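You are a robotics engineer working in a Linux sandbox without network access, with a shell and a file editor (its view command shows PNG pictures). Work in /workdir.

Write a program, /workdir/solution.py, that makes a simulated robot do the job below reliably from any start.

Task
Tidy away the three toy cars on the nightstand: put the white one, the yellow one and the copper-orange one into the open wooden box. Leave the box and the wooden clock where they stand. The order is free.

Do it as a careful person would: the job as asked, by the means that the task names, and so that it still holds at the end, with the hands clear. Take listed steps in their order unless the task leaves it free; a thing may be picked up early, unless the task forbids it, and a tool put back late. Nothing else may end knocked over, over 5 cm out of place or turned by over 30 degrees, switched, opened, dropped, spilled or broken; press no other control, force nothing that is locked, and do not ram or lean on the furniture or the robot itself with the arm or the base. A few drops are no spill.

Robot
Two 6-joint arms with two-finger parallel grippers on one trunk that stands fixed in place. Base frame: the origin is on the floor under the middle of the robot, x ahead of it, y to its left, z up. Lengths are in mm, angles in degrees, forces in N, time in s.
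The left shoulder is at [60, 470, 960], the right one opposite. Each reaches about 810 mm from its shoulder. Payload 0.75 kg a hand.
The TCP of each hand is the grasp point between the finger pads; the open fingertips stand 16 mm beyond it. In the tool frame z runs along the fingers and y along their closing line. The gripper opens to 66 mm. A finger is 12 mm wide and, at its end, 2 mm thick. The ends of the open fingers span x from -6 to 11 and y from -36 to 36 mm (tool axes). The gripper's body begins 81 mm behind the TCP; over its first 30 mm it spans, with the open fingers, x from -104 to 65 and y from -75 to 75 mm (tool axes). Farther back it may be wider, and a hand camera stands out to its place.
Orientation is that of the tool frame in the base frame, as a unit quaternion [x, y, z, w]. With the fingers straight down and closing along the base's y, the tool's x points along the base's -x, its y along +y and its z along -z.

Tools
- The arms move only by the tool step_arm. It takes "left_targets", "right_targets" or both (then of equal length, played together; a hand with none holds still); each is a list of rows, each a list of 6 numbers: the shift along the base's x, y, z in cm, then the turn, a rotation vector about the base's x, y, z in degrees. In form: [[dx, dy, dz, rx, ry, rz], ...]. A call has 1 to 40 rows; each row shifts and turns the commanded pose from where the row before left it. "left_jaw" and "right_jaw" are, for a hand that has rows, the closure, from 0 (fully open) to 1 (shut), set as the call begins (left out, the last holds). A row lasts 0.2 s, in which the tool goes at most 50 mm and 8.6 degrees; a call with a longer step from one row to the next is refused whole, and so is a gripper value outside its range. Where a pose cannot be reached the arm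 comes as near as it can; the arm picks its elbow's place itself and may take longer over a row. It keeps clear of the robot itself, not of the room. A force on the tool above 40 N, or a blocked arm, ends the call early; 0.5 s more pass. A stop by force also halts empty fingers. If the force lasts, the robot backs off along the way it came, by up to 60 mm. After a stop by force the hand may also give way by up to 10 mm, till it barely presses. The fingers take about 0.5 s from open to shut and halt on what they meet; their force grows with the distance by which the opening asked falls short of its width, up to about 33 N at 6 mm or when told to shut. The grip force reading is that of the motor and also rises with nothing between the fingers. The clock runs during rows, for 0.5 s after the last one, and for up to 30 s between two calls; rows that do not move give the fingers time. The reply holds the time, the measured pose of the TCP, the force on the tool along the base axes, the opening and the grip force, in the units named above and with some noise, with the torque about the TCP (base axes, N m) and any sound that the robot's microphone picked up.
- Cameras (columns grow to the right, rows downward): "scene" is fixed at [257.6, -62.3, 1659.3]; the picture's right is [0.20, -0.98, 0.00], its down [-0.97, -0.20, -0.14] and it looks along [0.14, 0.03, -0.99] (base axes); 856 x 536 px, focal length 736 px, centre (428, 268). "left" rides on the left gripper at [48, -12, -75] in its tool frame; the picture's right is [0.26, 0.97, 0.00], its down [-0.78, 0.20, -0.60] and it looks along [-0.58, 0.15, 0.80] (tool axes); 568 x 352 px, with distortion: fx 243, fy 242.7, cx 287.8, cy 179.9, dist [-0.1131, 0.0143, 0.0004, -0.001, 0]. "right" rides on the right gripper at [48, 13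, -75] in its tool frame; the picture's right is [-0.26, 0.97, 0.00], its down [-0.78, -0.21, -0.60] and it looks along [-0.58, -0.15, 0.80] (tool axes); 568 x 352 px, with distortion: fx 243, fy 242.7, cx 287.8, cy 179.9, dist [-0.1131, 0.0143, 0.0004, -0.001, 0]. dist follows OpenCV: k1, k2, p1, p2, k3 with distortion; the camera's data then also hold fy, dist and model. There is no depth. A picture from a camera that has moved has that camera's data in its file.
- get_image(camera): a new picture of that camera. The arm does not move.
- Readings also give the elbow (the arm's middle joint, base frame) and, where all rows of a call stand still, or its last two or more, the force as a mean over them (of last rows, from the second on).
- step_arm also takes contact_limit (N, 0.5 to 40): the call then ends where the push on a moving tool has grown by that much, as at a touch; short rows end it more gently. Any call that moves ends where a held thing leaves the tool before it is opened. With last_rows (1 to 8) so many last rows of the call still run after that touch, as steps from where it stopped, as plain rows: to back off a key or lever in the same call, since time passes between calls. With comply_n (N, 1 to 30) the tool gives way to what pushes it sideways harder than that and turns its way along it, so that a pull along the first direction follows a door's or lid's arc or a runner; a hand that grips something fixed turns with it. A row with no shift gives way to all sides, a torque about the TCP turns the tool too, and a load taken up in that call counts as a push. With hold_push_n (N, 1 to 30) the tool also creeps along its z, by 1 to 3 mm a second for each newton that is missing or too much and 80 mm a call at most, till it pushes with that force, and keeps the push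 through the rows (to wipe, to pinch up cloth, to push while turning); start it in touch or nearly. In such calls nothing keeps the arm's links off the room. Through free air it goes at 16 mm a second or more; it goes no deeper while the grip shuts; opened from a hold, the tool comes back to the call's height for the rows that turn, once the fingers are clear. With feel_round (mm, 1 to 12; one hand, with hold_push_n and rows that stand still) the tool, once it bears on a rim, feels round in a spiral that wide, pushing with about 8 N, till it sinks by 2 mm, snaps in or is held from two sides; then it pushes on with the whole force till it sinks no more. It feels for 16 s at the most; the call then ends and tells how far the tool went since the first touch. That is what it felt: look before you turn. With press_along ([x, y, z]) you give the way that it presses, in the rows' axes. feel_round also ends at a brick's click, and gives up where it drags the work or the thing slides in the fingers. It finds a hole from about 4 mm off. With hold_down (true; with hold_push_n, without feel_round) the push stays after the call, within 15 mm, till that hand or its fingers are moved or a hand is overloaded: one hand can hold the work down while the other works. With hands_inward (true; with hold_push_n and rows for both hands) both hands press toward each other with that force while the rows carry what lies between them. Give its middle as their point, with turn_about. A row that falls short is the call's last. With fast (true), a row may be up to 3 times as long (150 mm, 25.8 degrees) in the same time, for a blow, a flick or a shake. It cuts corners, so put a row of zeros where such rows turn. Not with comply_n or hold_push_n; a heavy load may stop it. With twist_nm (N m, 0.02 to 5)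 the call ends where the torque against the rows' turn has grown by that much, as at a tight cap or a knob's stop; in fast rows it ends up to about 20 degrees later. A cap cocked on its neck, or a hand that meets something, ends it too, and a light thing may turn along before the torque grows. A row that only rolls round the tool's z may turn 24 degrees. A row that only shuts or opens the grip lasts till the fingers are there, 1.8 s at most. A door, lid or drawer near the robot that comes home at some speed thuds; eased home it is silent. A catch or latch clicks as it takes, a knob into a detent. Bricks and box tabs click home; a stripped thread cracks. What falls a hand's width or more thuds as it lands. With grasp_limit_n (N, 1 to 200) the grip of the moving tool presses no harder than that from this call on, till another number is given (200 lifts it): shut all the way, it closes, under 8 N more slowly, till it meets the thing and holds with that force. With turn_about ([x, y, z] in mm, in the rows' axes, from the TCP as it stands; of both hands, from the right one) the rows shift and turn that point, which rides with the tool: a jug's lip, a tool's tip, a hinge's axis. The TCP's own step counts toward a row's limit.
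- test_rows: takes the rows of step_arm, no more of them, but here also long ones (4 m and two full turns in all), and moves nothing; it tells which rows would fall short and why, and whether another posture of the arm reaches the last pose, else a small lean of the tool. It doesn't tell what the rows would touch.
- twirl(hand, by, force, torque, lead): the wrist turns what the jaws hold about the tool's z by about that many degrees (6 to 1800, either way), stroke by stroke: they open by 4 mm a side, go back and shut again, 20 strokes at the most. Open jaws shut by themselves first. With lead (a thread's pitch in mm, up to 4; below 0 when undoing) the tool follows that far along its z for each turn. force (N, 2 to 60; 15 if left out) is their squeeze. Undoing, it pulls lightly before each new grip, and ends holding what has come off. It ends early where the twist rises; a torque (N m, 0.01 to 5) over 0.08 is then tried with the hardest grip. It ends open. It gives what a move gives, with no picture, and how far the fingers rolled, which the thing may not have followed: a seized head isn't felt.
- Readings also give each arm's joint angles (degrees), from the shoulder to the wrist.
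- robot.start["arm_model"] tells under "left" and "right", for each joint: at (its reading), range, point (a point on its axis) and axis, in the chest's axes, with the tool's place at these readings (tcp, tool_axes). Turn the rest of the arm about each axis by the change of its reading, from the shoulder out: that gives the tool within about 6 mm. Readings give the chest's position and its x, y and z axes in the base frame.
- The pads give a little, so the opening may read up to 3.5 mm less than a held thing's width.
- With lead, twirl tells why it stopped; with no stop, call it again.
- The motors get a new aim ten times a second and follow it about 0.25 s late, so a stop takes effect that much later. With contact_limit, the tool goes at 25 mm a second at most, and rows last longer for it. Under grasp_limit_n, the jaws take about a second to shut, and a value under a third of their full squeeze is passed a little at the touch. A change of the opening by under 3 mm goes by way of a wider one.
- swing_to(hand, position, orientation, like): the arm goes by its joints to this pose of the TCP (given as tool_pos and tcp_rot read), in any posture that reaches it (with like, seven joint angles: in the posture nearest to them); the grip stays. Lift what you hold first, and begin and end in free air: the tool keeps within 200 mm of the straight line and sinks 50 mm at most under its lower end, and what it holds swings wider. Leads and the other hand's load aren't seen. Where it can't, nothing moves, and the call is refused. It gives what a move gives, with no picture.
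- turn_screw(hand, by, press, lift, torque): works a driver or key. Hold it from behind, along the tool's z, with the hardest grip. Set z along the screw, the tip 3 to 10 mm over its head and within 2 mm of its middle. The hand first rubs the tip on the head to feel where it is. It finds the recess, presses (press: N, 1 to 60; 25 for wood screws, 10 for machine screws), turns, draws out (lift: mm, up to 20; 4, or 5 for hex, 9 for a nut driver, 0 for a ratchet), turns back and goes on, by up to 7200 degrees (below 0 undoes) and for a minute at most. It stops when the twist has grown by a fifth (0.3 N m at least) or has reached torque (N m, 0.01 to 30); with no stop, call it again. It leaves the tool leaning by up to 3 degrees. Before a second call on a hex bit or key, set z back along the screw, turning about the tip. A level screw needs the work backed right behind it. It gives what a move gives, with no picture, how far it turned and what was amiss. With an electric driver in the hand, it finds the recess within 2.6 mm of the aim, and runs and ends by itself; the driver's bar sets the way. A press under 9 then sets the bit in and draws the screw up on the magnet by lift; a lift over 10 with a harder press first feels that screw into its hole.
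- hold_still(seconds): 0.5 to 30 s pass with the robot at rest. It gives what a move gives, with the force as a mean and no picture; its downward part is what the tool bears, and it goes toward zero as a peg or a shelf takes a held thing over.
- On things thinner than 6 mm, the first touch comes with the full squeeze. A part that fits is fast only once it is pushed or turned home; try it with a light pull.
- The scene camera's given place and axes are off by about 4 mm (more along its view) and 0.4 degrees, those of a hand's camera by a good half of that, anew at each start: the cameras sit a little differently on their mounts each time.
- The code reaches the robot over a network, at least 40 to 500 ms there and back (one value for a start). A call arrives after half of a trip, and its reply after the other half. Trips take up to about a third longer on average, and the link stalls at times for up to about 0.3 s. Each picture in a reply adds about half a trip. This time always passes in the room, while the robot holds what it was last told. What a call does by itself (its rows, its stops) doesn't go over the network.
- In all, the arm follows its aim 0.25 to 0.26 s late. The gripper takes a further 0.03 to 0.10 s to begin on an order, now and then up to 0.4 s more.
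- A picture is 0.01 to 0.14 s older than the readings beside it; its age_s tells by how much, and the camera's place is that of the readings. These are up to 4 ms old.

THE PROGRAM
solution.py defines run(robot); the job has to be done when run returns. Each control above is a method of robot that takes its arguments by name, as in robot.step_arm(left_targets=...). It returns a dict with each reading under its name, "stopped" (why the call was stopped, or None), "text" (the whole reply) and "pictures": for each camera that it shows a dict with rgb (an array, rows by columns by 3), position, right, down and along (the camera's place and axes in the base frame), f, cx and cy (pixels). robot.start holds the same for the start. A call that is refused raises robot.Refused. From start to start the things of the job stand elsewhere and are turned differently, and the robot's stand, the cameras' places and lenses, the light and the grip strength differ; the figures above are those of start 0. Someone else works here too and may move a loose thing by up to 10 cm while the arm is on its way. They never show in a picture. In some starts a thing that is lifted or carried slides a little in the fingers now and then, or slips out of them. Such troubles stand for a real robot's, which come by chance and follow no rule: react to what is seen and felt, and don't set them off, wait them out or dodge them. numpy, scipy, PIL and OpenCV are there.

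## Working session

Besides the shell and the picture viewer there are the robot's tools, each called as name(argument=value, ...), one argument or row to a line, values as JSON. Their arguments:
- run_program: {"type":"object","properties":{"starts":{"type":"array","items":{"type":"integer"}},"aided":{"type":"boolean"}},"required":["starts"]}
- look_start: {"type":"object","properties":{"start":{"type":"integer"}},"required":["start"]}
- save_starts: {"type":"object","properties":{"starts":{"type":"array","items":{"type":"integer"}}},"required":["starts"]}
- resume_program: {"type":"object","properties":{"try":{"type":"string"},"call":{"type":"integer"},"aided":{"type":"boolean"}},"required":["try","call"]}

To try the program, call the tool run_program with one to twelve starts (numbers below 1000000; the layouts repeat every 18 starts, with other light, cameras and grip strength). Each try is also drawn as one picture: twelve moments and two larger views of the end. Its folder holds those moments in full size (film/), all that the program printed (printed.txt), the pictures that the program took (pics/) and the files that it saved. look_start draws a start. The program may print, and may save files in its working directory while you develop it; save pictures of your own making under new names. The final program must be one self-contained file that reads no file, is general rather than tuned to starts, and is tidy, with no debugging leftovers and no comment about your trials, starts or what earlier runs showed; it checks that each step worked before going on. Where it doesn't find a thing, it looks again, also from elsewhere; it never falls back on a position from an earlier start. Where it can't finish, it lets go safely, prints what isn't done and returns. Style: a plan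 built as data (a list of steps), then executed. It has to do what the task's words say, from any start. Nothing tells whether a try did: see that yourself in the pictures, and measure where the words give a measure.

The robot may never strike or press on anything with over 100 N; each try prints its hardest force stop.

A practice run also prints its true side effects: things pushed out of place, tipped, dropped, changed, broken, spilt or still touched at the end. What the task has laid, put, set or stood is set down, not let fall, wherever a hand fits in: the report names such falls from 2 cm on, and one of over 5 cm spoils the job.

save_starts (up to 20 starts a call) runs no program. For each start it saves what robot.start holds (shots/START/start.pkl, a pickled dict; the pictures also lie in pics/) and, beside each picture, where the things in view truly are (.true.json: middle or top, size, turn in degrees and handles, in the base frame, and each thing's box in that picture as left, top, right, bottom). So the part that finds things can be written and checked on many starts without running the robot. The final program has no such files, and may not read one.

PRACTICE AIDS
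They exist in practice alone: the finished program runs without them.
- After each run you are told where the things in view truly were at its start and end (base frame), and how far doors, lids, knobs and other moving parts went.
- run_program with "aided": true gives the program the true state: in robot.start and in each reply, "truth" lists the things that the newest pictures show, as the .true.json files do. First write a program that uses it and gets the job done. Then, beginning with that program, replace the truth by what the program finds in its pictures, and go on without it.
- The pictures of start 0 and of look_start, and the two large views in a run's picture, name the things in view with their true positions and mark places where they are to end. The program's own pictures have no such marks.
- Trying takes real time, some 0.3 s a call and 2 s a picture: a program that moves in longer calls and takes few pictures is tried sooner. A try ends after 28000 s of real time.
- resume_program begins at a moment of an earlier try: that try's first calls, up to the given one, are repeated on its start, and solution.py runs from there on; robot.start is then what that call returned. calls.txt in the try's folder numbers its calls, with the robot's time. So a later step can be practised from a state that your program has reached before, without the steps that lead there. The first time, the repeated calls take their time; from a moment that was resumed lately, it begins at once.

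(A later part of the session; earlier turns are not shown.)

```bash
cd /workdir; cat parts/p4.py
```

```text
# ---------------------------------------------------------------- finding the things

def car_solids():
    """The painted, the dark and the bright parts of a car, about its middle, nose along x."""
    def discs(radius, ys):
        ring = [(radius * np.cos(angle), radius * np.sin(angle) - 4) for angle in np.arange(8) * np.pi / 4]
        return [solid([(axle + x, side * y, z) for x, z in ring for y in ys])
                for axle in (-AXLE, AXLE) for side in (1, -1)]

    profile = [(-36, -4.5), (36, -4.5), (36, 0.5), (12, 3), (-36, 3)]
    painted = [solid([(x, y, z) for x, z in profile for y in (-10.5, 10.5)]),
               block((-11.5, 11.5), (-14, 14), (-4.5, 0.5)),
               block((-12.5, 4.5), (-9, 9), (9, 10)),
               block((-36, -30), (-13, 13), (5.5, 7))]
    cabin = solid([*product((-18.5, 12.5), (-8, 8), [3]), *product((-12.5, 4.5), (-8.5, 8.5), [9.2])])
    return painted, [cabin, *discs(6, (11, 14))], discs(3.7, (13, 14.1))


CAR_PAINTED, CAR_DARK, CAR_BRIGHT = car_solids()
BOX_INSIDE = BOX - BOX_WALL
BOX_SOLIDS = ([block((side * BOX_INSIDE[0], side * BOX[0]), (-BOX[1], BOX[1]), (0, BOX_HEIGHT)) for side in (-1, 1)]
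              + [block((-BOX[0], BOX[0]), (side * BOX_INSIDE[1], side * BOX[1]), (0, BOX_HEIGHT)) for side in (-1, 1)]
              + [block((-BOX[0], BOX[0]), (-BOX[1], BOX[1]), (0, BOX_FLOOR))])
BOX_STROKES = np.vstack([block_strokes(BOX, 0, BOX_HEIGHT, 7), block_strokes(BOX_INSIDE, BOX_FLOOR, BOX_HEIGHT, 7)])
BOX_RIMS = [np.concatenate([strokes_along(np.roll(rectangle(half, BOX_HEIGHT), side, 0)[:2], 7, False)
                            for half in (BOX, BOX_INSIDE)]) for side in range(4)]


@dataclass
class World:
    """Where the things are. A thing that has not been found is None; such a car is left out."""
    lamp: np.ndarray
    stand: np.ndarray
    box: np.ndarray = None
    clock: np.ndarray = None
    cars: dict = field(default_factory=dict)
    rolls: dict = field(default_factory=dict)       # how far each car has rolled over from its pose

    def in_box(self, points):
        if self.box is None:
            return np.zeros(points.shape[:-1], bool)
        return block_distance(local(self.box, points)[..., :2], BOX_INSIDE) < 0

    def ground(self, points):
        """The height of what a car at these points would stand on."""
        return TOP + BOX_FLOOR * self.in_box(points)

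    def parked(self, points, yaw):
        """The poses of a car that stands at these points."""
        return standing(points[..., 0], points[..., 1], self.ground(points) + CAR[2], yaw)

    def move_box(self, pose):
        """Note a new pose of the box; the cars in it go along."""
        if self.box is not None:
            pose = facing(pose, self.box)
            self.cars |= {name: pose @ inverse(self.box) @ self.cars[name] for name in self.boxed_cars()}
        self.box = pose

    def boxed_cars(self):
        return [name for name, pose in self.cars.items() if self.in_box(pose[:3, 3])]

    def on_stand(self, step, rim):
        """A grid of points on the nightstand, which reaches beyond its edges by rim."""
        flat = combinations(*[np.arange(-half - rim, half + rim, step) for half in STAND], [0])
        return place(self.stand, flat)

    def shows(self, eye, points):
        """Which of these points neither the box nor the clock hides from this eye."""
        shown = np.ones(len(points), bool)
        for pose, solids in ((self.box, BOX_SOLIDS[:4]), (self.clock, [centred_block(CLOCK + 8)])):
            if pose is not None:
                rays = local(pose, points) - local(pose, eye)
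                shown &= cast(solids, local(pose, eye), unit(rays))[0] > length(rays) - 6
        return shown


def best_of(poses, scores, count, spacing):
    """The best poses, no two of them within spacing of each other."""
    scores, chosen = scores.copy(), []
    while len(chosen) < count and scores.max() > -np.inf:
        chosen.append(poses[scores.argmax()])
        scores[apart(poses, chosen[-1]) < spacing] = -np.inf
    return chosen


def surest(fits):
    """Of several fits, each of which ends in its score, the best."""
    return max(fits, key=lambda fit: fit[-1])


def nudged(pose, x, y, z, yaw, pitch=0.0, roll=0.0):
    return pose @ shift(x, y, z) @ turn(2, yaw) @ turn(1, pitch) @ turn(0, roll)


def settle(view, pose, strokes, spread, blurs, count=96, pull=0.0):
    """Fit a thing's strokes to the edges near this pose; blurs are in mm."""
    for blur in blurs:
        pixels = blur * view.scale(pose[:3, 3])
        row, score = maximise(lambda rows: view.edge_fit(nudged(pose, *rows.T), strokes, pixels), spread, count, pull)
        pose, spread = nudged(pose, *row), np.multiply(spread, 0.4)
    return pose, score


def find_room(view):
    """The pendant by its wires and the nightstand below it by its outline."""
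    x, y, phase = combinations(np.arange(250, 760, 9), np.arange(-450, 450, 9), np.arange(0, 360 / LAMP_LOOPS, 2.5)).T
    poses = standing(x, y, 0, phase)
    lower = lamp_strokes(110)
    lower = lower[(lower[:, :, 1:].min(1)[:, 1] < 1300) & (length(lower[:, 1] - lower[:, 0]) > 30)]
    outline = strokes_along(rectangle(STAND, 0), 12)
    found = []
    for lamp in best_of(poses, view.edge_fit(poses, lower, 4.0), 4, 25):
        lamp, lamp_score = settle(view, lamp, lamp_strokes(25), [5, 5, 0.1, 1.5], (3.5, 2.5))
        yaw, dx, dy = combinations(np.arange(-45, 45, 1.5), np.arange(-16, 17, 4), np.arange(-16, 17, 4)).T
        yaw += np.degrees(np.arctan2(lamp[1, 3], lamp[0, 3]))
        stands = standing(lamp[0, 3] + dx, lamp[1, 3] + dy, TOP, yaw) @ shift(*-LAMP_OVER_STAND)
        stand = stands[view.edge_fit(stands, outline[::2], 2.5).argmax()]
        stand, stand_score = settle(view, stand, outline, [2, 2, 0.1, 0.6], (2.0,))
        found.append((World(lamp, stand), lamp_score + 0.5 * stand_score))
    return surest(found)


def cover_lamp(view, lamp):
    for ends in place(lamp, lamp_strokes(80).reshape(-1, 3)).reshape(-1, 2, 3):
        if local(view.pose, ends)[:, 2].min() > 30:
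            view.cover_line(ends, 5)
    ring = place(turn(2, np.arange(0, 360, 20)), np.array([[37.0, 0, 0]]))[:, 0]
    for low, high in ((1170, 1245), (1435, 1460)):
        hub = place(lamp, np.vstack([ring + [0, 0, low], ring + [0, 0, high]]))
        if local(view.pose, hub)[:, 2].min() > 30:
            view.cover(hub)


def cover_fingers(view, tool, gap):
    for side, heights in product((-1, 1), ((FINGER_TIP + 2, -40), (-40, -54, -66))):
        corners = [(edge * (width + 1.5), side * (gap / 2 + y), z) for z in heights
                   for width, thick in [finger_section(z)] for edge in (-1, 1) for y in (-2, thick + 3)]
        view.cover(place(tool, np.array(corners)))


def wood_colour(view, world, known=None):
    """The colour of the nightstand's top in this picture, or the known one if too little of it shows."""
    points = world.on_stand(8, -15)
    if world.box is not None:
        eye = local(world.box, view.eye)
        points = points[cast(BOX_SOLIDS, eye, unit(local(world.box, points) - eye))[1] < 0]
    pixels = view.pixels(points[view.sees(points)])
    if len(pixels) > 150:
        return np.median(view.read(view.colour, pixels), 0)
    return np.median(view.colour, (0, 1)) if known is None else known


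def likeness(view, colour, tolerance):
    """For each pixel, from 0 to 1, how near its hue is to this colour's."""
    offset = (blurred(view.colour, 1.0)[..., 1:] - view.wood[1:] - colour) / tolerance
    return np.exp(-0.5 * (offset ** 2).sum(-1)).astype(np.float32)


def filling(view, image, poses, inside, outside):
    """For each pose, how much more the image holds at the inside points than at the outside ones."""
    image = np.dstack([image * view.clear, view.clear])

    def share(points):
        sums = view.read(image, view.pixels(place(poses, points))).sum(1)
        return sums[:, 0] / (sums[:, 1] + 0.15 * len(points))

    return share(inside) - share(outside)


def find_box(view, world):
    """The box anywhere on the nightstand, by its rim and its brown inside; with a score."""
    x, y, _ = world.on_stand(10, -45).T
    poses = standing(x[:, None], y[:, None], TOP, np.arange(0, 180, 6)).reshape(-1, 4, 4)
    brown = likeness(view, (0.10, 0.12), (0.05, 0.06))
    inside = combinations(np.linspace(-55, 55, 4), np.linspace(-97, 97, 6), [BOX_HEIGHT])
    outside = strokes_along(rectangle(BOX + 25, BOX_HEIGHT / 2), 40)[:, 0]
    fill = filling(view, brown, poses, inside[::2], outside[::2])
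    poses, fill = poses[fill > 0.4 * fill.max()], fill[fill > 0.4 * fill.max()]
    if not len(poses):
        return None, 0.0
    rim = strokes_along(rectangle(BOX - BOX_WALL / 2, BOX_HEIGHT), 16)
    found = []
    for pose in best_of(poses, view.edge_fit(poses, rim, 6 * view.scale(world.stand[:3, 3])) + 0.2 * fill, 4, 14):
        pose, score = settle(view, pose, in_sight(view, pose, BOX_STROKES, BOX_SOLIDS), [5, 5, 0.1, 3], (3.0, 1.5))
        found.append((pose, score + 0.2 * filling(view, brown, pose[None], inside, outside)[0]))
    return surest(found)


def shown_strokes(view, box, strokes):
    strokes = in_sight(view, box, strokes, BOX_SOLIDS)
    return strokes[view.sees(place(box, strokes.mean(1)))]


def settle_box(view, pose, loose):
    """Fit the box near this pose from close by; if loose, it may also be raised and tilted."""
    strokes = shown_strokes(view, pose, BOX_STROKES)
    middle = strokes.mean((0, 1))
    start, spread = pose @ shift(*middle), [4, 4, 3.5, 2, 2, 2] if loose else [3, 3, 0, 1]
    fits = [settle(view, start @ shift(x, y), strokes - middle, spread, (2.2, 1.0), pull=0.001)
            for x, y in combinations(*[(-BOX_WALL, 0, BOX_WALL)] * 2)]
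    return surest([(fit, score - (apart(fit, start) / 80) ** 2) for fit, score in fits])[0] @ shift(*-middle)


def rim_score(view, pose):
    """How well the worst of the box's rims that are in view lies on edges."""
    rims = [shown_strokes(view, pose, rim) for rim in BOX_RIMS]
    return min((view.edge_fit(pose[None], rim, 2.0)[0] for rim in rims if len(rim) > 12), default=0.0)


def clock_faces():
    """Points on the clock's front, sides and top, and the outward normal at each."""
    points, normals = [], []
    for axis, side in ((0, -1), (1, -1), (1, 1), (2, 1)):
        marks = [np.linspace(4 - half, half - 4, round(half / 9) + 1) for half in CLOCK]
        marks[axis] = [side * CLOCK[axis]]
        points.append(combinations(*marks))
        normals.append(np.tile(side * np.eye(3)[axis], (len(points[-1]), 1)))
    return np.vstack(points), np.vstack(normals)


def find_clock(view, world):
    """The clock anywhere on the nightstand, by its orange case, its tan dial and its edges; with a score."""
    def fill(poses, some=slice(None)):
        eyes = place(inverse(poses), view.eye[None])
        shown = np.maximum((unit(eyes - points[some]) * normals[some]).sum(-1), 0)
        votes = view.read(colours, view.pixels(place(poses, points[some])))
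        return 4 * (shown * np.where(on_dial[some], votes[..., 1], votes[..., 0])).mean(1)

    points, normals = clock_faces()
    on_dial = block_distance(points[:, 1:], CLOCK[1:]) < -9
    orange, tan = likeness(view, (0.23, 0.28), (0.06, 0.09)), likeness(view, (0.055, 0.22), (0.04, 0.07))
    colours = (2 * np.dstack([orange, np.maximum(orange, tan)]) - 1) * view.clear[..., None]
    x, y, _ = world.on_stand(10, -15).T
    poses = standing(x[:, None], y[:, None], TOP + CLOCK[2], yaw_of(world.stand) + np.arange(-30, 31, 15))
    poses, strokes, found = poses.reshape(-1, 4, 4), block_strokes(CLOCK[:2], -CLOCK[2], CLOCK[2], 8), []
    for pose in best_of(poses, fill(poses, slice(None, None, 3)), 5, 18):
        def score(rows):
            tries = nudged(pose, *rows.T)
            return fill(tries) + 0.5 * view.edge_fit(tries, edges, 2.5 * view.scale(pose[:3, 3]))

        edges = in_sight(view, pose, strokes, [centred_block(CLOCK)])
        row, best = maximise(score, [9, 9, 0, 6], count=96, pull=0.002)
        found.append((nudged(pose, *row), best))
    return surest(found)


# ---------------------------------------------------------------- finding the cars

SURE_CAR = 0.45                              # the least score of a car that is found
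PLAIN_CAR = 0.7                              # and of one that leaves no doubt which side of it is up
CAR_SURROUND = centred_block(CAR + (7, 6, 3))
# For each ground and paint, the colours of the five parts of a car's image: ground, top, flank, dark, bright.
LIVERIES = CHANNEL_WEIGHT * np.array([[(ground, paint, np.add(paint, (-0.22, 0, 0)), DARK, BRIGHT)
                                       for paint in PAINTS.values()] for ground in ((0, 0, 0), BOX_WOOD)], np.float32)
# The angles about its length at which a car can lie, and how much higher its middle is then.
LIES = {0: 0, 180: 0, 90: 4, 270: 4, 120: 3, 240: 3}


def level_grid(pose, half, step):
    """A grid of points in the xy plane of a pose, with a point at its origin."""
    xs, ys = (step * np.arange(-(size // step), size // step + 1) for size in half)
    return place(pose, combinations(xs, ys, [0])).reshape(len(xs), len(ys), 3)


def car_image(eye, pose, roll, grid):
    """Look at a car through a grid: the point met, in the pose's axes, and a flag for each of the five parts."""
    body = shift(0, 0, LIES[roll]) @ turn(0, roll)
    eye = local(pose @ body, eye)
    rays = unit(local(pose @ body, grid.reshape(-1, 3)) - eye)
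    reach, met, normal = cast(CAR_PAINTED + CAR_DARK + CAR_BRIGHT, eye, rays)
    unpainted = met - len(CAR_PAINTED)
    part = np.select([unpainted >= len(CAR_DARK), unpainted >= 0, met < 0, normal @ body[2, :3] > 0.5], [4, 3, 0, 1], 2)
    parts = (part[:, None] == np.arange(5)) & (cast([CAR_SURROUND], eye, rays)[1] == 0)[:, None]
    passing = np.clip(-(rays[:, 1:] @ eye[1:]) / (rays[:, 1:] ** 2).sum(1), length(eye) - 30, length(eye) + 30)
    return place(body, eye + rays * np.where(met < 0, passing, reach)[:, None]), parts.astype(np.float32)


def car_scores(sums, parts, boxed):
    """How well each paint correlates with each of many patches of a picture, from the sums of its moments
    over the five parts. A patch counts for less where it is faint or partly hidden.
    """
    shown = np.maximum(sums[..., 4].sum(1), 1e-3)[:, None, None]
    shares, colours = sums[..., 4] / shown[:, 0], sums[..., :3] / shown
    mean = colours.sum(1)
    common = np.tensordot(colours - shares[..., None] * mean[:, None], LIVERIES, ((1, 2), (2, 3)))
    own = np.tensordot(shares, length(LIVERIES) ** 2, (1, 2)) - length(np.tensordot(shares, LIVERIES, (1, 2))) ** 2
    seen = sums[..., 3].sum(1)[:, None, None] / shown - length(mean)[:, None, None] ** 2
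    own = np.maximum(own, 0.05)
    scores = common / np.sqrt(own * np.maximum(seen, 0.75 * own)) * np.minimum(shown / (0.8 * parts.sum()), 1) ** 0.45
    return scores[np.arange(len(sums)), np.asarray(boxed, int)]


def settle_car(view, world, name, pose, roll, spread, blurs, ground=1.0):
    """Fit a car near this pose; returns its pose and a score, which is zero if another paint fits better.

    The ground around the car counts with the given weight.
    """
    def scores(rows):
        seen = view.read(moments, view.pixels(place(nudged(pose, *rows.T), points)))
        return car_scores(unhidden.T @ seen, parts, world.in_box(pose[:3, 3]))

    paint = list(PAINTS).index(name)
    for blur in blurs:
        points, parts = car_image(view.eye, pose, roll, level_grid(pose, (56, 44), 0.8 + 0.8 * blur))
        points, parts = points[parts.any(1)], parts[parts.any(1)] * np.float32((ground, 1, 1, 1, 1))
        unhidden = parts * world.shows(view.eye, place(pose, points))[:, None]
        moments = view.moments(0.7 * blur * view.scale(pose[:3, 3]))
        row, score = maximise(lambda rows: scores(rows)[:, paint], spread, count=64, pull=0.003)
        score *= scores(row[None]).argmax() == paint
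        pose, spread = nudged(pose, *row), np.multiply(spread, 0.5)
    return pose, score


def find_cars(view, world, names, area, half, roll=0):
    """Search a rectangle of the nightstand for these cars, rolled over so far; returns a pose and a score for each."""
    step = 3.3
    grid = level_grid(area, np.add(half, 25), step)
    grid[..., 2] = world.ground(grid) + CAR[2]
    points, pixels = grid.reshape(-1, 3), view.pixels(grid)
    shown = (world.shows(view.eye, points) & (unit(view.eye - points)[:, 2] > 0.4)).reshape(grid.shape[:2])
    seen = view.sees(grid) & shown
    middle = grid[seen].mean(0) if seen.any() else area[:3, 3]
    plan = view.read(view.moments(1.3 * view.scale(middle)), pixels) * shown[..., None]
    possible = blurred(seen.astype(np.float32), 3).ravel() > 0.3
    possible &= block_distance(local(area, points), half) <= 0
    possible &= block_distance(local(world.stand, points), STAND) < 0
    if not possible.any():
        return {name: (None, 0.0) for name in names}
    points, frame = points[possible], standing(*middle, yaw_of(area))
    boxed, window, yaws, scores = world.in_box(points), level_grid(frame, (47, 47), step), np.arange(0, 360, 20), []
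    for yaw in yaws:
        parts = car_image(view.eye, frame @ turn(2, yaw), roll, window)[1]
        sums = [cv2.filter2D(plan, -1, part.reshape(window.shape[:2]), borderType=cv2.BORDER_CONSTANT)
                for part in parts.T]
        scores.append(car_scores(np.stack(sums, 2).reshape(-1, 5, 5)[possible], parts, boxed))
    found = {}
    for name in names:
        fits = np.array(scores)[..., list(PAINTS).index(name)]
        poses = standing(*points.T, yaw_of(area) + yaws[fits.argmax(0)])
        likely = fits.max(0) >= fits.max() - 0.15
        rough = [settle_car(view, world, name, pose @ turn(2, nose), roll, [4, 3, 0, 7], [2.5])
                 for pose in best_of(poses[likely], fits.max(0)[likely], 3, 25) for nose in (0, 180)]
        found[name] = settle_car(view, world, name, surest(rough)[0], roll, [1.5, 1.5, 0, 3], [1.0])
    return found


def seek_cars(view, world, names, area, half, upright=()):
    """The pose, roll and score of each of these cars that the picture shows. One that does not plainly stand
    on its wheels is also sought on its sides and roof, unless it is among the upright ones.
    """
    fits = {name: [] for name in names}
    for roll in LIES:
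        sought = [name for name in names if not roll or (name not in upright and fits[name][0][-1] < PLAIN_CAR)]
        for name, (pose, score) in find_cars(view, world, sought, area, half, roll).items() if sought else ():
            unexpected = roll not in (0, world.rolls.get(name))
            fits[name].append((pose, roll, score - 0.09 * unexpected))
    return {name: surest(some) for name, some in fits.items() if surest(some)[-1] > SURE_CAR}
```

```bash
cd /workdir; cat parts/p5.py
```

```text
# ---------------------------------------------------------------- keeping clear

LAMP_OUTLINE = np.array([(0, 1005), (97, 1005), (158, 1148), (37, 1450)], float)        # radius, z
WALL = (shift(STAND[0] + 510), np.array([500.0, 3000.0, 3000.0]))                       # in the nightstand's axes
BEDPOST = (shift(130, -STAND[1] - 185), np.array([70.0, 80.0, 3000.0]))
CAR_BALLS = combinations((-23, -8, 8, 23), [0], [0], [CAR[1]])
MM_PER_DEGREE = np.array([8.0, 8.0, 6.0, 2.5, 3.5, 1.2])
RISKY_ROUTE, RISKY_LANDING = 0.8, 2.4        # the greatest risks that are taken
CALM_ROUTE = 0.25                            # a route with less risk needs no second thought
REACH, BOUNCE = 710.0, 24.0                  # how far from a shoulder a car can be taken, and how far one bounces


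def lamp_distance(points):
    radius, height = length(points[..., :2]), points[..., 2]
    squared, inside = np.inf, True
    for (r, z), (dr, dz) in zip(LAMP_OUTLINE.tolist(), np.diff(LAMP_OUTLINE, axis=0).tolist()):
        along = np.clip(((radius - r) * dr + (height - z) * dz) / (dr * dr + dz * dz), 0, 1)
        squared = np.minimum(squared, (radius - r - along * dr) ** 2 + (height - z - along * dz) ** 2)
        inside = inside & ((radius - r) * dz < (height - z) * dr)
    return np.where(inside, -1, 1) * np.sqrt(squared)


def box_distance(points):
    """Signed distance from the walls of the box."""
    beside = block_distance(points, BOX - BOX_WALL / 2)
    return block_distance(np.stack([beside, points[..., 2]], -1), (BOX_WALL / 2, BOX_HEIGHT))


def detour(postures, others):
    """About how many mm the arm sweeps between postures."""
    return length((postures - others) * MM_PER_DEGREE)


def spline_matrix(samples):
    """Turns ten knots into so many samples of a smooth curve from the first knot to the last."""
    return BSpline(np.clip(np.arange(-3, 11), 0, 7), np.eye(10), 3)(np.linspace(0, 7, samples))


class Space:
    """The room as one arm has to mind it. A risk is near 0 in free air and about 1 at a touch.

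    Each obstacle is a pose, a signed distance in its axes, and the mm over which its risk fades.
    """

    def __init__(self, world, arm, other_arm_balls, without, failures):
        self.world, self.arm, self.failures = world, arm, failures
        back_strip = world.stand @ shift(STAND[0] - 70), (70, STAND[1], 2 * CLOCK[2])
        blocks = [(shift(*arm.drift) @ DESK[0], DESK[1], 8)]
        blocks += [(*(back_strip if world.clock is None else (world.clock, CLOCK)), 9)]
        blocks += [(world.stand @ pose, half, 10) for pose, half in (WALL, BEDPOST)]
        blocks += [(pose, CAR, 3) for name, pose in world.cars.items() if name not in without]
        self.obstacles = [(world.lamp, lamp_distance, 11)] + [(world.box, box_distance, 5)] * (world.box is not None)
        self.obstacles += [(pose, partial(block_distance, half=half), fade) for pose, half, fade in blocks]
        balls = [*zip(*other_arm_balls), *[(arm.shoulder + height * UP, 78) for height in (-70, 15)]]
        self.obstacles += [(shift(*middle), lambda points, radius=radius: length(points) - radius, 10)
                           for middle, radius in balls]

    def ball_risk(self, middles, radii, airborne, caution=1.0):
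        """The risk of sets of balls; the airborne ones among them have to clear the ground as well."""
        def square(distance, fade):
            return np.exp(np.clip(2 * (radii - distance) / (fade * caution), -30, 60)).sum(-1)

        squares = square(np.where(airborne, middles[..., 2] - self.world.ground(middles), np.inf), 6)
        centres = middles.mean(-2)
        extent = (length(middles - centres[..., None, :]) + radii).max(-1)
        for pose, distance, fade in self.obstacles:
            near = distance(local(pose, centres)) < extent + 6 * fade * caution
            squares[near] += square(distance(local(pose, middles[near])), fade)
        return np.sqrt(squares)

    def exposure(self, poses):
        """The chance that a car which falls at these places bounces off the nightstand or out of both arms' reach."""
        points, (x, y, _) = poses[..., :3, 3], self.arm.shoulder
        margins = [*np.moveaxis(STAND - np.abs(local(self.world.stand, points)[..., :2]), -1, 0),
                   REACH - np.hypot(points[..., 0] - x, np.abs(points[..., 1]) - abs(y))]
        return 1 - np.prod(expit(0.8 + np.array(margins) / BOUNCE), 0)

    def risk(self, joints, gap, load=None, landing=False, caution=1.0):
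        """The risk of postures. Load is the pose of a held car in the tool's axes; it is best kept level
        and well over the nightstand.
        """
        forearm, tool = self.arm.links(joints)
        hand = hand_balls(gap)
        parts = [(tool, hand[:FINGER_BALLS], not landing), (tool, hand[FINGER_BALLS:], True),
                 (forearm, FOREARM_BALLS, True)]
        risk = np.exp(np.minimum(-1.8 - joint_room(joints), 30))
        if load is not None:
            parts.append((tool @ load, CAR_BALLS, not landing))
            risk += 0.25 * (self.exposure(tool) + (tool @ load)[..., 2, 0] ** 2)
        return risk + np.sqrt(sum(self.ball_risk(place(pose, balls[:, :3]), balls[:, 3], airborne, caution) ** 2
                                  for pose, balls, airborne in parts))

    def rate(self, stages, gap, loads=None):
        """The greatest risk along each of many short moves near the ground, given as poses for each stage.

        A move counts as riskier if its first stage is near a posture that has failed.
        """
        joints = self.arm.joints(np.array(stages)).reshape(len(stages), -1, 6)
        risks = np.where(joint_room(joints).min(0) > 0, 0.0, np.inf)
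        for stage in joints:
            left = np.flatnonzero(np.isfinite(risks))
            for some in np.array_split(left, 1 + len(left) // 1000):
                load = loads[some] if np.ndim(loads) == 3 else loads
                risks[some] = np.maximum(risks[some], self.risk(stage[some], gap, load, landing=True))
            risks[risks > RISKY_LANDING] = np.inf
        for failure in self.failures:
            risks += 0.25 * np.exp(-(detour(joints[0], failure) / 60) ** 2)
        return risks.reshape(stages[0].shape[:-2])

    def raised(self, tools, height, lean):
        """The tool higher up, and leaning so that the wrist comes down toward the shoulder."""
        x, y, z = np.moveaxis(tools[..., :3, 3], -1, 0)
        bearing = np.degrees(np.arctan2(y - self.arm.shoulder[1], x - self.arm.shoulder[0]))
        return standing(x, y, z + height, bearing) @ turn(1, -lean) @ turn(2, -bearing) @ shift(-x, -y, -z) @ tools

    def seeds(self, start, goal):
        """Rough ways between two postures as ten knots each: straight, or by raised and drawn-in postures."""
        def via(joints, height, lean):
            found = self.arm.joints(self.raised(self.arm.tool(joints), height, lean))
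            return np.clip(joints + wrap(found - joints), JOINT_LOW, JOINT_HIGH)

        ways = [(0, 0), (50, 10), (90, 10), (90, 30), (-90, 20)]
        seeds = [np.linspace(start, goal, 10)]
        for first, second, drawn_in in product(ways, ways, (0, 1)):
            ends = via(start, *first), via(goal, *second)
            middle = np.mean(ends, 0) + drawn_in * np.array([0, -20, 25, 0, 0, 0])
            corners = np.column_stack([start, ends[0], middle, ends[1], goal])
            seeds.append(np.column_stack([np.interp(range(10), (0, 2, 4.5, 7, 9), joint) for joint in corners]))
        return np.array(seeds)

    def route(self, start, goal, gap, load=None, landing=False):
        """The clearest smooth path of postures, and its greatest risk beyond what its ends bring with them."""
        def toll(joints):
            return np.log1p(self.risk(joints, gap, load, landing, caution=1.4))

        def cost(free, span):
            knots = np.vstack([start * MM_PER_DEGREE, free.reshape(-1, 6), goal * MM_PER_DEGREE])
            tolls = toll((spline @ knots + probes) / MM_PER_DEGREE)
            steps, stiffness = np.diff(knots, axis=0), 0.03 * (len(knots) - 1) / span
            slope = span * spline.T @ ((tolls[1:] - tolls[0]).T / 0.05) / len(spline)
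            slope = slope[1:-1] - 2 * stiffness * np.diff(steps, axis=0)
            return span * tolls[0].mean() + stiffness * (steps ** 2).sum(), slope.ravel()

        spline, probes, seeds = spline_matrix(40), 0.05 * np.eye(7, 6, -1)[:, None], self.seeds(start, goal)
        spans, found = detour(seeds[:, 1:], seeds[:, :-1]).sum(1) + 20, []
        for index in np.argsort(spans * (toll(spline @ seeds).mean(1) + 0.03))[[0, 2, 6, 14]]:
            fit = minimize(cost, (seeds[index, 1:-1] * MM_PER_DEGREE).ravel(), (spans[index],), "L-BFGS-B", jac=True,
                           options={"maxfun": 70})
            path = spline_matrix(160) @ np.vstack([start, fit.x.reshape(-1, 6) / MM_PER_DEGREE, goal])
            risks = self.risk(path, gap, load, landing)
            given = np.max([risks[end] * np.clip(1.5 - detour(path, path[end]) / 50, 0, 1) for end in (0, -1)], 0)
            found.append((path, np.sqrt(max(risks ** 2 - given ** 2).clip(0))))
            if found[-1][1] < CALM_ROUTE:
                break
        return min(found, key=lambda entry: entry[1])


# ---------------------------------------------------------------- choosing where to take and leave a car

GRIP_POINT = 8.0                             # where on the fingers a car is held, as z of the tool
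PICK_GAP, REST_GAP, RELEASE_GAP = 50.0, 33.0, 39.0
LIFT = 20.0                                  # the hand rises so far after taking or leaving a car
TOW_HEIGHT, LONGEST_TOW = 8.0, 220.0
STANDOFF = 60.0                              # the hand looks at a car from this far back
HOVER = 85.0                                 # and at the box from this far above the set-down
TILTS = np.arange(-50.0, 51.0, 5.0)
BEST_TILT = -10.0                            # the hand's camera looks down the more steeply, the lower the tilt
RELAY_COST, TOO_COSTLY = 0.15, 5.0
DETOUR_COST = 0.0003                         # for each mm that a held car is moved
LIFTING_COST = 6.0                           # for lifting a car where a fall would be sure to lose it


@dataclass
class Hold:
    """A way to take a car: the gap of the fingers, how far the car's middle lies ahead of them, how high above
    the ground their tips come down, and what this way costs.
    """
    gap: float
    overhang: float = 0.0
    height: float = 0.0
    cost: float = 0.0


FIRM = Hold(PICK_GAP)                        # by the doors, the only hold by which a car is lifted
PINCHES = [Hold(gap, overhang, cost=0.2) for gap, overhang in ((62, 0), (58, -16), (58, 16), (48, -25), (48, 25))]
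ROOF = Hold(0.0, height=2 * CAR[2], cost=0.4)        # shut fingers on the roof roll a car along


def gripping(points, yaw, tilt, roll, gap):
    """Poses of the tool whose fingers straddle these points of the ground, the lowest tip touching it."""
    lean = turn(2, yaw) @ turn(0, roll) @ turn(1, -tilt) @ FINGERS_DOWN @ shift(0, 0, -GRIP_POINT)
    lowest = place(lean, combinations((-6, 6), (-gap / 2, gap / 2), [FINGER_TIP]))[..., 2].min(-1)
    return shift(points[..., 0], points[..., 1], points[..., 2] - lowest) @ lean


def load_at(tilt):
    """The pose, in the tool's axes, of a car that was gripped at this tilt."""
    return inverse(gripping(np.zeros(3), 0.0, tilt, 0.0, 0.0)) @ shift(0, 0, CAR[2])


def tilt_and_offset(load):
    """The tilt at which a held car is level, and how it is slid and turned from where load_at has it."""
    tilt = np.degrees(np.arctan(-load[2, 0] / load[0, 0]))
    offset = inverse(load_at(tilt)) @ load
    return tilt, standing(offset[0, 3], 0, 0, wrap(yaw_of(offset), 180))


def footing(cars):
    """The points of the ground under cars at these poses."""
    return cars[..., :3, 3] - CAR[2] * UP


def pitch_cost(degrees):
    """The cost of setting a car down with one end so much lower than the other."""
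    return 0.03 * (degrees / 10) ** 2 + 0.01 * (degrees / 10) ** 4


def approach_cost(space, tools, tilt, gap=PICK_GAP):
    stages = [tools @ shift(0, 0, -back) for back in (0, STANDOFF / 2, STANDOFF)] + [shift(0, 0, LIFT) @ tools]
    return space.rate(stages, gap) + 0.06 * ((tilt - BEST_TILT) / 45) ** 2


def awkwardness(hold, tilt, skew, roll):
    """The cost of fingers that are askew to a car or lean to its side.

    A pinch needs no more than room beside the car, and fingertips that shut below its hood and short of its end.
    """
    if hold is FIRM:
        return 0.1 * (skew / 15) ** 2 + 0.6 * (skew / 30) ** 4 + 0.2 * (roll / 10) ** 2 + 0.3 * (roll / 15) ** 4
    if hold is ROOF:
        return 0.1 * (roll / 20) ** 2 + 0.1 * (tilt / 50) ** 2
    tilt, skew, roll = (np.radians(np.abs(angle)) for angle in (tilt, skew, roll))
    beside = hold.gap / 2 * np.cos(skew) * np.cos(roll) - CAR[1] - (7 + 6 * np.tan(tilt)) * np.sin(skew)
    below = (12 if hold.overhang else 15) - (hold.gap / 2 + CAR[1]) * np.sin(roll)
    short = CAR[0] - abs(hold.overhang) - CAR[1] * np.tan(skew) - 30 * np.sin(roll)
    return 2.4 * (np.exp(-beside / 2.5) + np.exp(-below / 2) + np.exp(-short / 3))


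def grips(space, car, hold):
    """Poses of the tool that take this car, the tilt of each, and their costs."""
    tilts, flip, skew, roll = combinations(TILTS, (0, 180), np.arange(-85, 86, 5), np.arange(-20, 21, 5)).T
    awkward = awkwardness(hold, tilts, skew, roll)
    tilts, flip, skew, roll, awkward = (values[awkward < 2] for values in (tilts, flip, skew, roll, awkward))
    points = footing(car @ turn(2, flip) @ shift(-hold.overhang, 0, hold.height))
    tools = gripping(points, yaw_of(car) + flip + skew, tilts, roll, hold.gap)
    return tools, tilts, approach_cost(space, tools, tilts, hold.gap) + awkward + hold.cost


def unlike(postures, costs, count):
    """The indices of the cheapest postures, no two of which are near each other."""
    costs, chosen = costs.copy(), []
    while len(chosen) < count and costs.min() < TOO_COSTLY:
        chosen.append(costs.argmin())
        costs[detour(postures, postures[chosen[-1]]) < 120] = np.inf
    return chosen


@dataclass
class Rests:
    """Ways to set a car down: where it will stand, the tool there and above it, its tilt, and the cost."""
    spots: np.ndarray
    tools: np.ndarray
    hovers: np.ndarray
    tilts: np.ndarray
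    costs: np.ndarray

    def __getitem__(self, which):
        return Rests(*(values[which] for values in vars(self).values()))

    def costs_after(self, tilt):
        """The costs for a car that was gripped at this tilt, or at each of several."""
        return self.costs + pitch_cost(self.tilts - np.asarray(tilt)[..., None])


def rests_in_box(space, offset):
    """Ways to set a car down in the box: a random search that keeps the best one of each kind."""
    def rated(rows):
        x, y, yaw, tilt, roll, lean = rows.T
        spots = space.world.box @ standing(x, y, BOX_FLOOR + CAR[2], yaw)
        tools = gripping(footing(spots @ inverse(offset)), yaw_of(spots) - yaw_of(offset), tilt, roll, REST_GAP)
        stages = [space.raised(tools, HOVER * part, lean * part ** 1.5) for part in (0.05, 1, 0.35, 0.7)]
        costs = space.rate(stages, REST_GAP, load_at(tilt) @ offset) + 1.5 * pitch_cost(roll) + 0.02 * (lean / 30) ** 2
        return Rests(spots, tools, stages[1], tilt, costs)

    low, high = np.array([-42, -85, -180, -50, -22, -10]), np.array([42, 85, 180, 50, 22, 45])
    random = np.random.default_rng(0)
    rows = random.uniform(0.8 * low, 0.8 * high, (12000, 6)) * (1, 1, 1.25, 1.25, 1, 1)
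    for spread in (1.0, 0.7, 0.5, 0.3, 0.0):
        rests = rated(rows)
        order = np.argsort(rests.costs)[:np.isfinite(rests.costs).sum()]
        kept = order[np.sort(np.unique(rows[order, :4] // (20, 14, 20, 25), axis=0, return_index=True)[1])[:700]]
        varied = np.repeat(rows[kept], 5, 0) + spread * random.normal(0, (7, 9, 12, 8, 7, 10), (5 * len(kept), 6))
        varied[:, 2] = wrap(varied[:, 2])
        rows = np.vstack([rows[kept], np.clip(varied, low, high)])
    return rests[kept]


def crowding(spots, later, to_come):
    """For each spot in the box: what it adds to the cost of the cars to come, which have the later rests."""
    later = later[np.argsort(later.costs)[:400]]
    if not to_come or not len(spots) or not len(later.spots):
        return 0.0
    outline = np.vstack([combinations((-36, -18, 0, 18, 36), (-14, 14), [0]), combinations((-9, 9), (-24, 24), [0])])
    points = place(later.spots, outline)

    def costs_beside(cars):
        gaps = np.array([block_distance(local(car, points), CAR[:2]).min(-1) for car in cars])
        return later.costs + np.where(gaps > 0, 1.5 * np.exp(-np.abs(gaps) / 3), 9.0)

    costs = costs_beside(spots)
    if to_come > 1:
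        second = np.argsort(costs, axis=1)[:, :48:3]
        third = np.maximum(costs[:, None], costs_beside(later.spots)[second]).min(-1)
        costs = np.take_along_axis(costs, second, 1) + third
    return costs.min(1) - costs.min()


def box_rests(spaces, to_come, offset=np.eye(4)):
    """For each hand, ways to set a car down in the box, with the cost of the room that it takes."""
    options = {hand: rests_in_box(space, offset) for hand, space in spaces.items()}
    joined = Rests(*map(np.concatenate, zip(*(vars(rests).values() for rests in options.values()))))
    joined.costs = joined.costs + crowding(joined.spots, joined, to_come)
    owners = np.repeat(list(options), [len(rests.costs) for rests in options.values()])
    return {hand: joined[owners == hand] for hand in options}


def relay_rests(spaces, in_box):
    """For each hand, ways to set a car down on the nightstand, at the cost of boxing it from there."""
    def cost_onward(choice):
        return np.min([costs[hand] + rests.costs_after(some_tilts).min(1, initial=np.inf)[:, None, None]
                       for hand, rests in choice.items()], (0, 1, 2))

    def rests_with(onward):
        totals = {hand: costs[hand] + onward + RELAY_COST for hand in spaces}
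        return {hand: Rests(spots, tools, tools @ shift(0, 0, -STANDOFF), tilts, total)[np.isfinite(total)]
                for hand, total in totals.items()}

    some_space = next(iter(spaces.values()))
    world = some_space.world
    points = world.on_stand(25, -45)
    spots = world.parked(points[~world.in_box(points)][:, None], np.arange(0, 180, 20)).reshape(-1, 4, 4)
    spots = spots[some_space.ball_risk(place(spots, CAR_BALLS[:, :3]), CAR_BALLS[:, 3], False, 2.0) < 0.15]
    lifting, some_tilts = LIFTING_COST * some_space.exposure(spots), TILTS[::2]
    spots = np.tile(np.array([spots, spots @ turn(2, 180)]), (len(some_tilts), 1, 1, 1, 1))
    tilts = np.broadcast_to(some_tilts[:, None, None], spots.shape[:3])
    tools = gripping(footing(spots), yaw_of(spots), tilts, 0.0, PICK_GAP)
    costs = {hand: approach_cost(space, tools, tilts) for hand, space in spaces.items()}
    direct = lifting + cost_onward(in_box)
    return rests_with(np.minimum(direct, RELAY_COST + cost_onward(rests_with(direct))))


@dataclass
class Move:
    """One car taken by one hand and set down in the box or, to be taken again, on the nightstand."""
    cost: float
    car: str
    hand: str
    tilt: float
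    grip: np.ndarray
    rest: Rests
    hold: Hold
    lifted: bool


def cost_of(move):
    return np.inf if move is None else move.cost


def carries(space, car, choices):
    """A few unlike moves that lift a car and carry it to one of each choice of rests."""
    arm, pose = space.arm, space.world.cars[car]
    tools, tilts, costs = grips(space, pose, FIRM)
    postures, lifting, moves = arm.joints(tools), LIFTING_COST * space.exposure(pose), []
    for rests in choices:
        onward = rests.costs_after(TILTS).min(1, initial=np.inf)[np.searchsorted(TILTS, tilts)]
        for take in unlike(postures, costs + onward, 3):
            totals = costs[take] + lifting + rests.costs_after(tilts[take])
            leave = np.argmin(totals + DETOUR_COST * detour(arm.joints(rests.hovers), postures[take]))
            moves.append(Move(totals[leave], car, arm.name, tilts[take], tools[take], rests[leave], FIRM, True))
    return moves


def towing(tools, loads, spots, height):
    """Poses of the tool, stage by stage, that go up by this height and draw a car straight to a spot."""
    cars = tools @ loads
    way, turned = (spots - cars)[..., :3, 3] * (1, 1, 0), wrap(yaw_of(spots) - yaw_of(cars), 180)
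    about_car = shift(*-cars[..., :3, 3].T) @ tools
    return [standing(*(cars[..., :3, 3] + part * way + height * UP).T, part * turned) @ about_car
            for part in np.linspace(0, 1, 10)]


def best_tow(space, car, rests, hold, tool, tilt, cost):
    """The cheapest move that begins with this grip and draws the car over the nightstand to one of these rests."""
    pose = space.world.cars[car]
    load = inverse(tool) @ pose if hold is ROOF else load_at(tilt) @ shift(hold.overhang)
    steps = inverse(tool @ load) @ rests.spots
    way, turned, spots = length(steps[:, :2, 3]), np.abs(yaw_of(steps)), rests.spots
    costs = cost + rests.costs + (DETOUR_COST + hold.cost / 200) * (way + 2 * turned)
    if hold is ROOF:
        fitting, spots = (np.abs(steps[:, 1, 3]) < 13) & (turned < 10), pose @ shift(steps[:, 0, 3])
    else:
        fitting = (np.abs(rests.tilts - tilt) <= 5) & (turned < 80)
    some = np.flatnonzero(fitting & (way < LONGEST_TOW))
    some = some[np.argsort(costs[some])[:600]]
    stages = towing(tool, load, spots[some], 0.0 if hold is ROOF else TOW_HEIGHT)
    hovers = stages[-1] @ shift(0, 0, -STANDOFF)
    costs = costs[some] + space.rate([*stages[1:], hovers], min(hold.gap, REST_GAP), load)
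    if costs.min(initial=np.inf) < TOO_COSTLY:
        rest = Rests(spots[some], stages[-1], hovers, np.full(len(some), tilt), costs)[costs.argmin()]
        return Move(rest.costs, car, space.arm.name, tilt, tool, rest, hold, False)
    return None


def tows(space, car, rests, holds, limit):
    """A few unlike moves that tow a car by one of these holds; grips that cannot stay under the limit are left out."""
    options = [(hold, tools[take], tilts[take], costs[take]) for hold in holds
               for tools, tilts, costs in [grips(space, space.world.cars[car], hold)]
               for take in unlike(space.arm.joints(tools), costs, 6 if hold is ROOF else 3)
               if costs[take] + rests.costs.min(initial=np.inf) < limit]
    return [best_tow(space, car, rests, *option) for option in sorted(options, key=lambda option: option[-1])[:6]]
```

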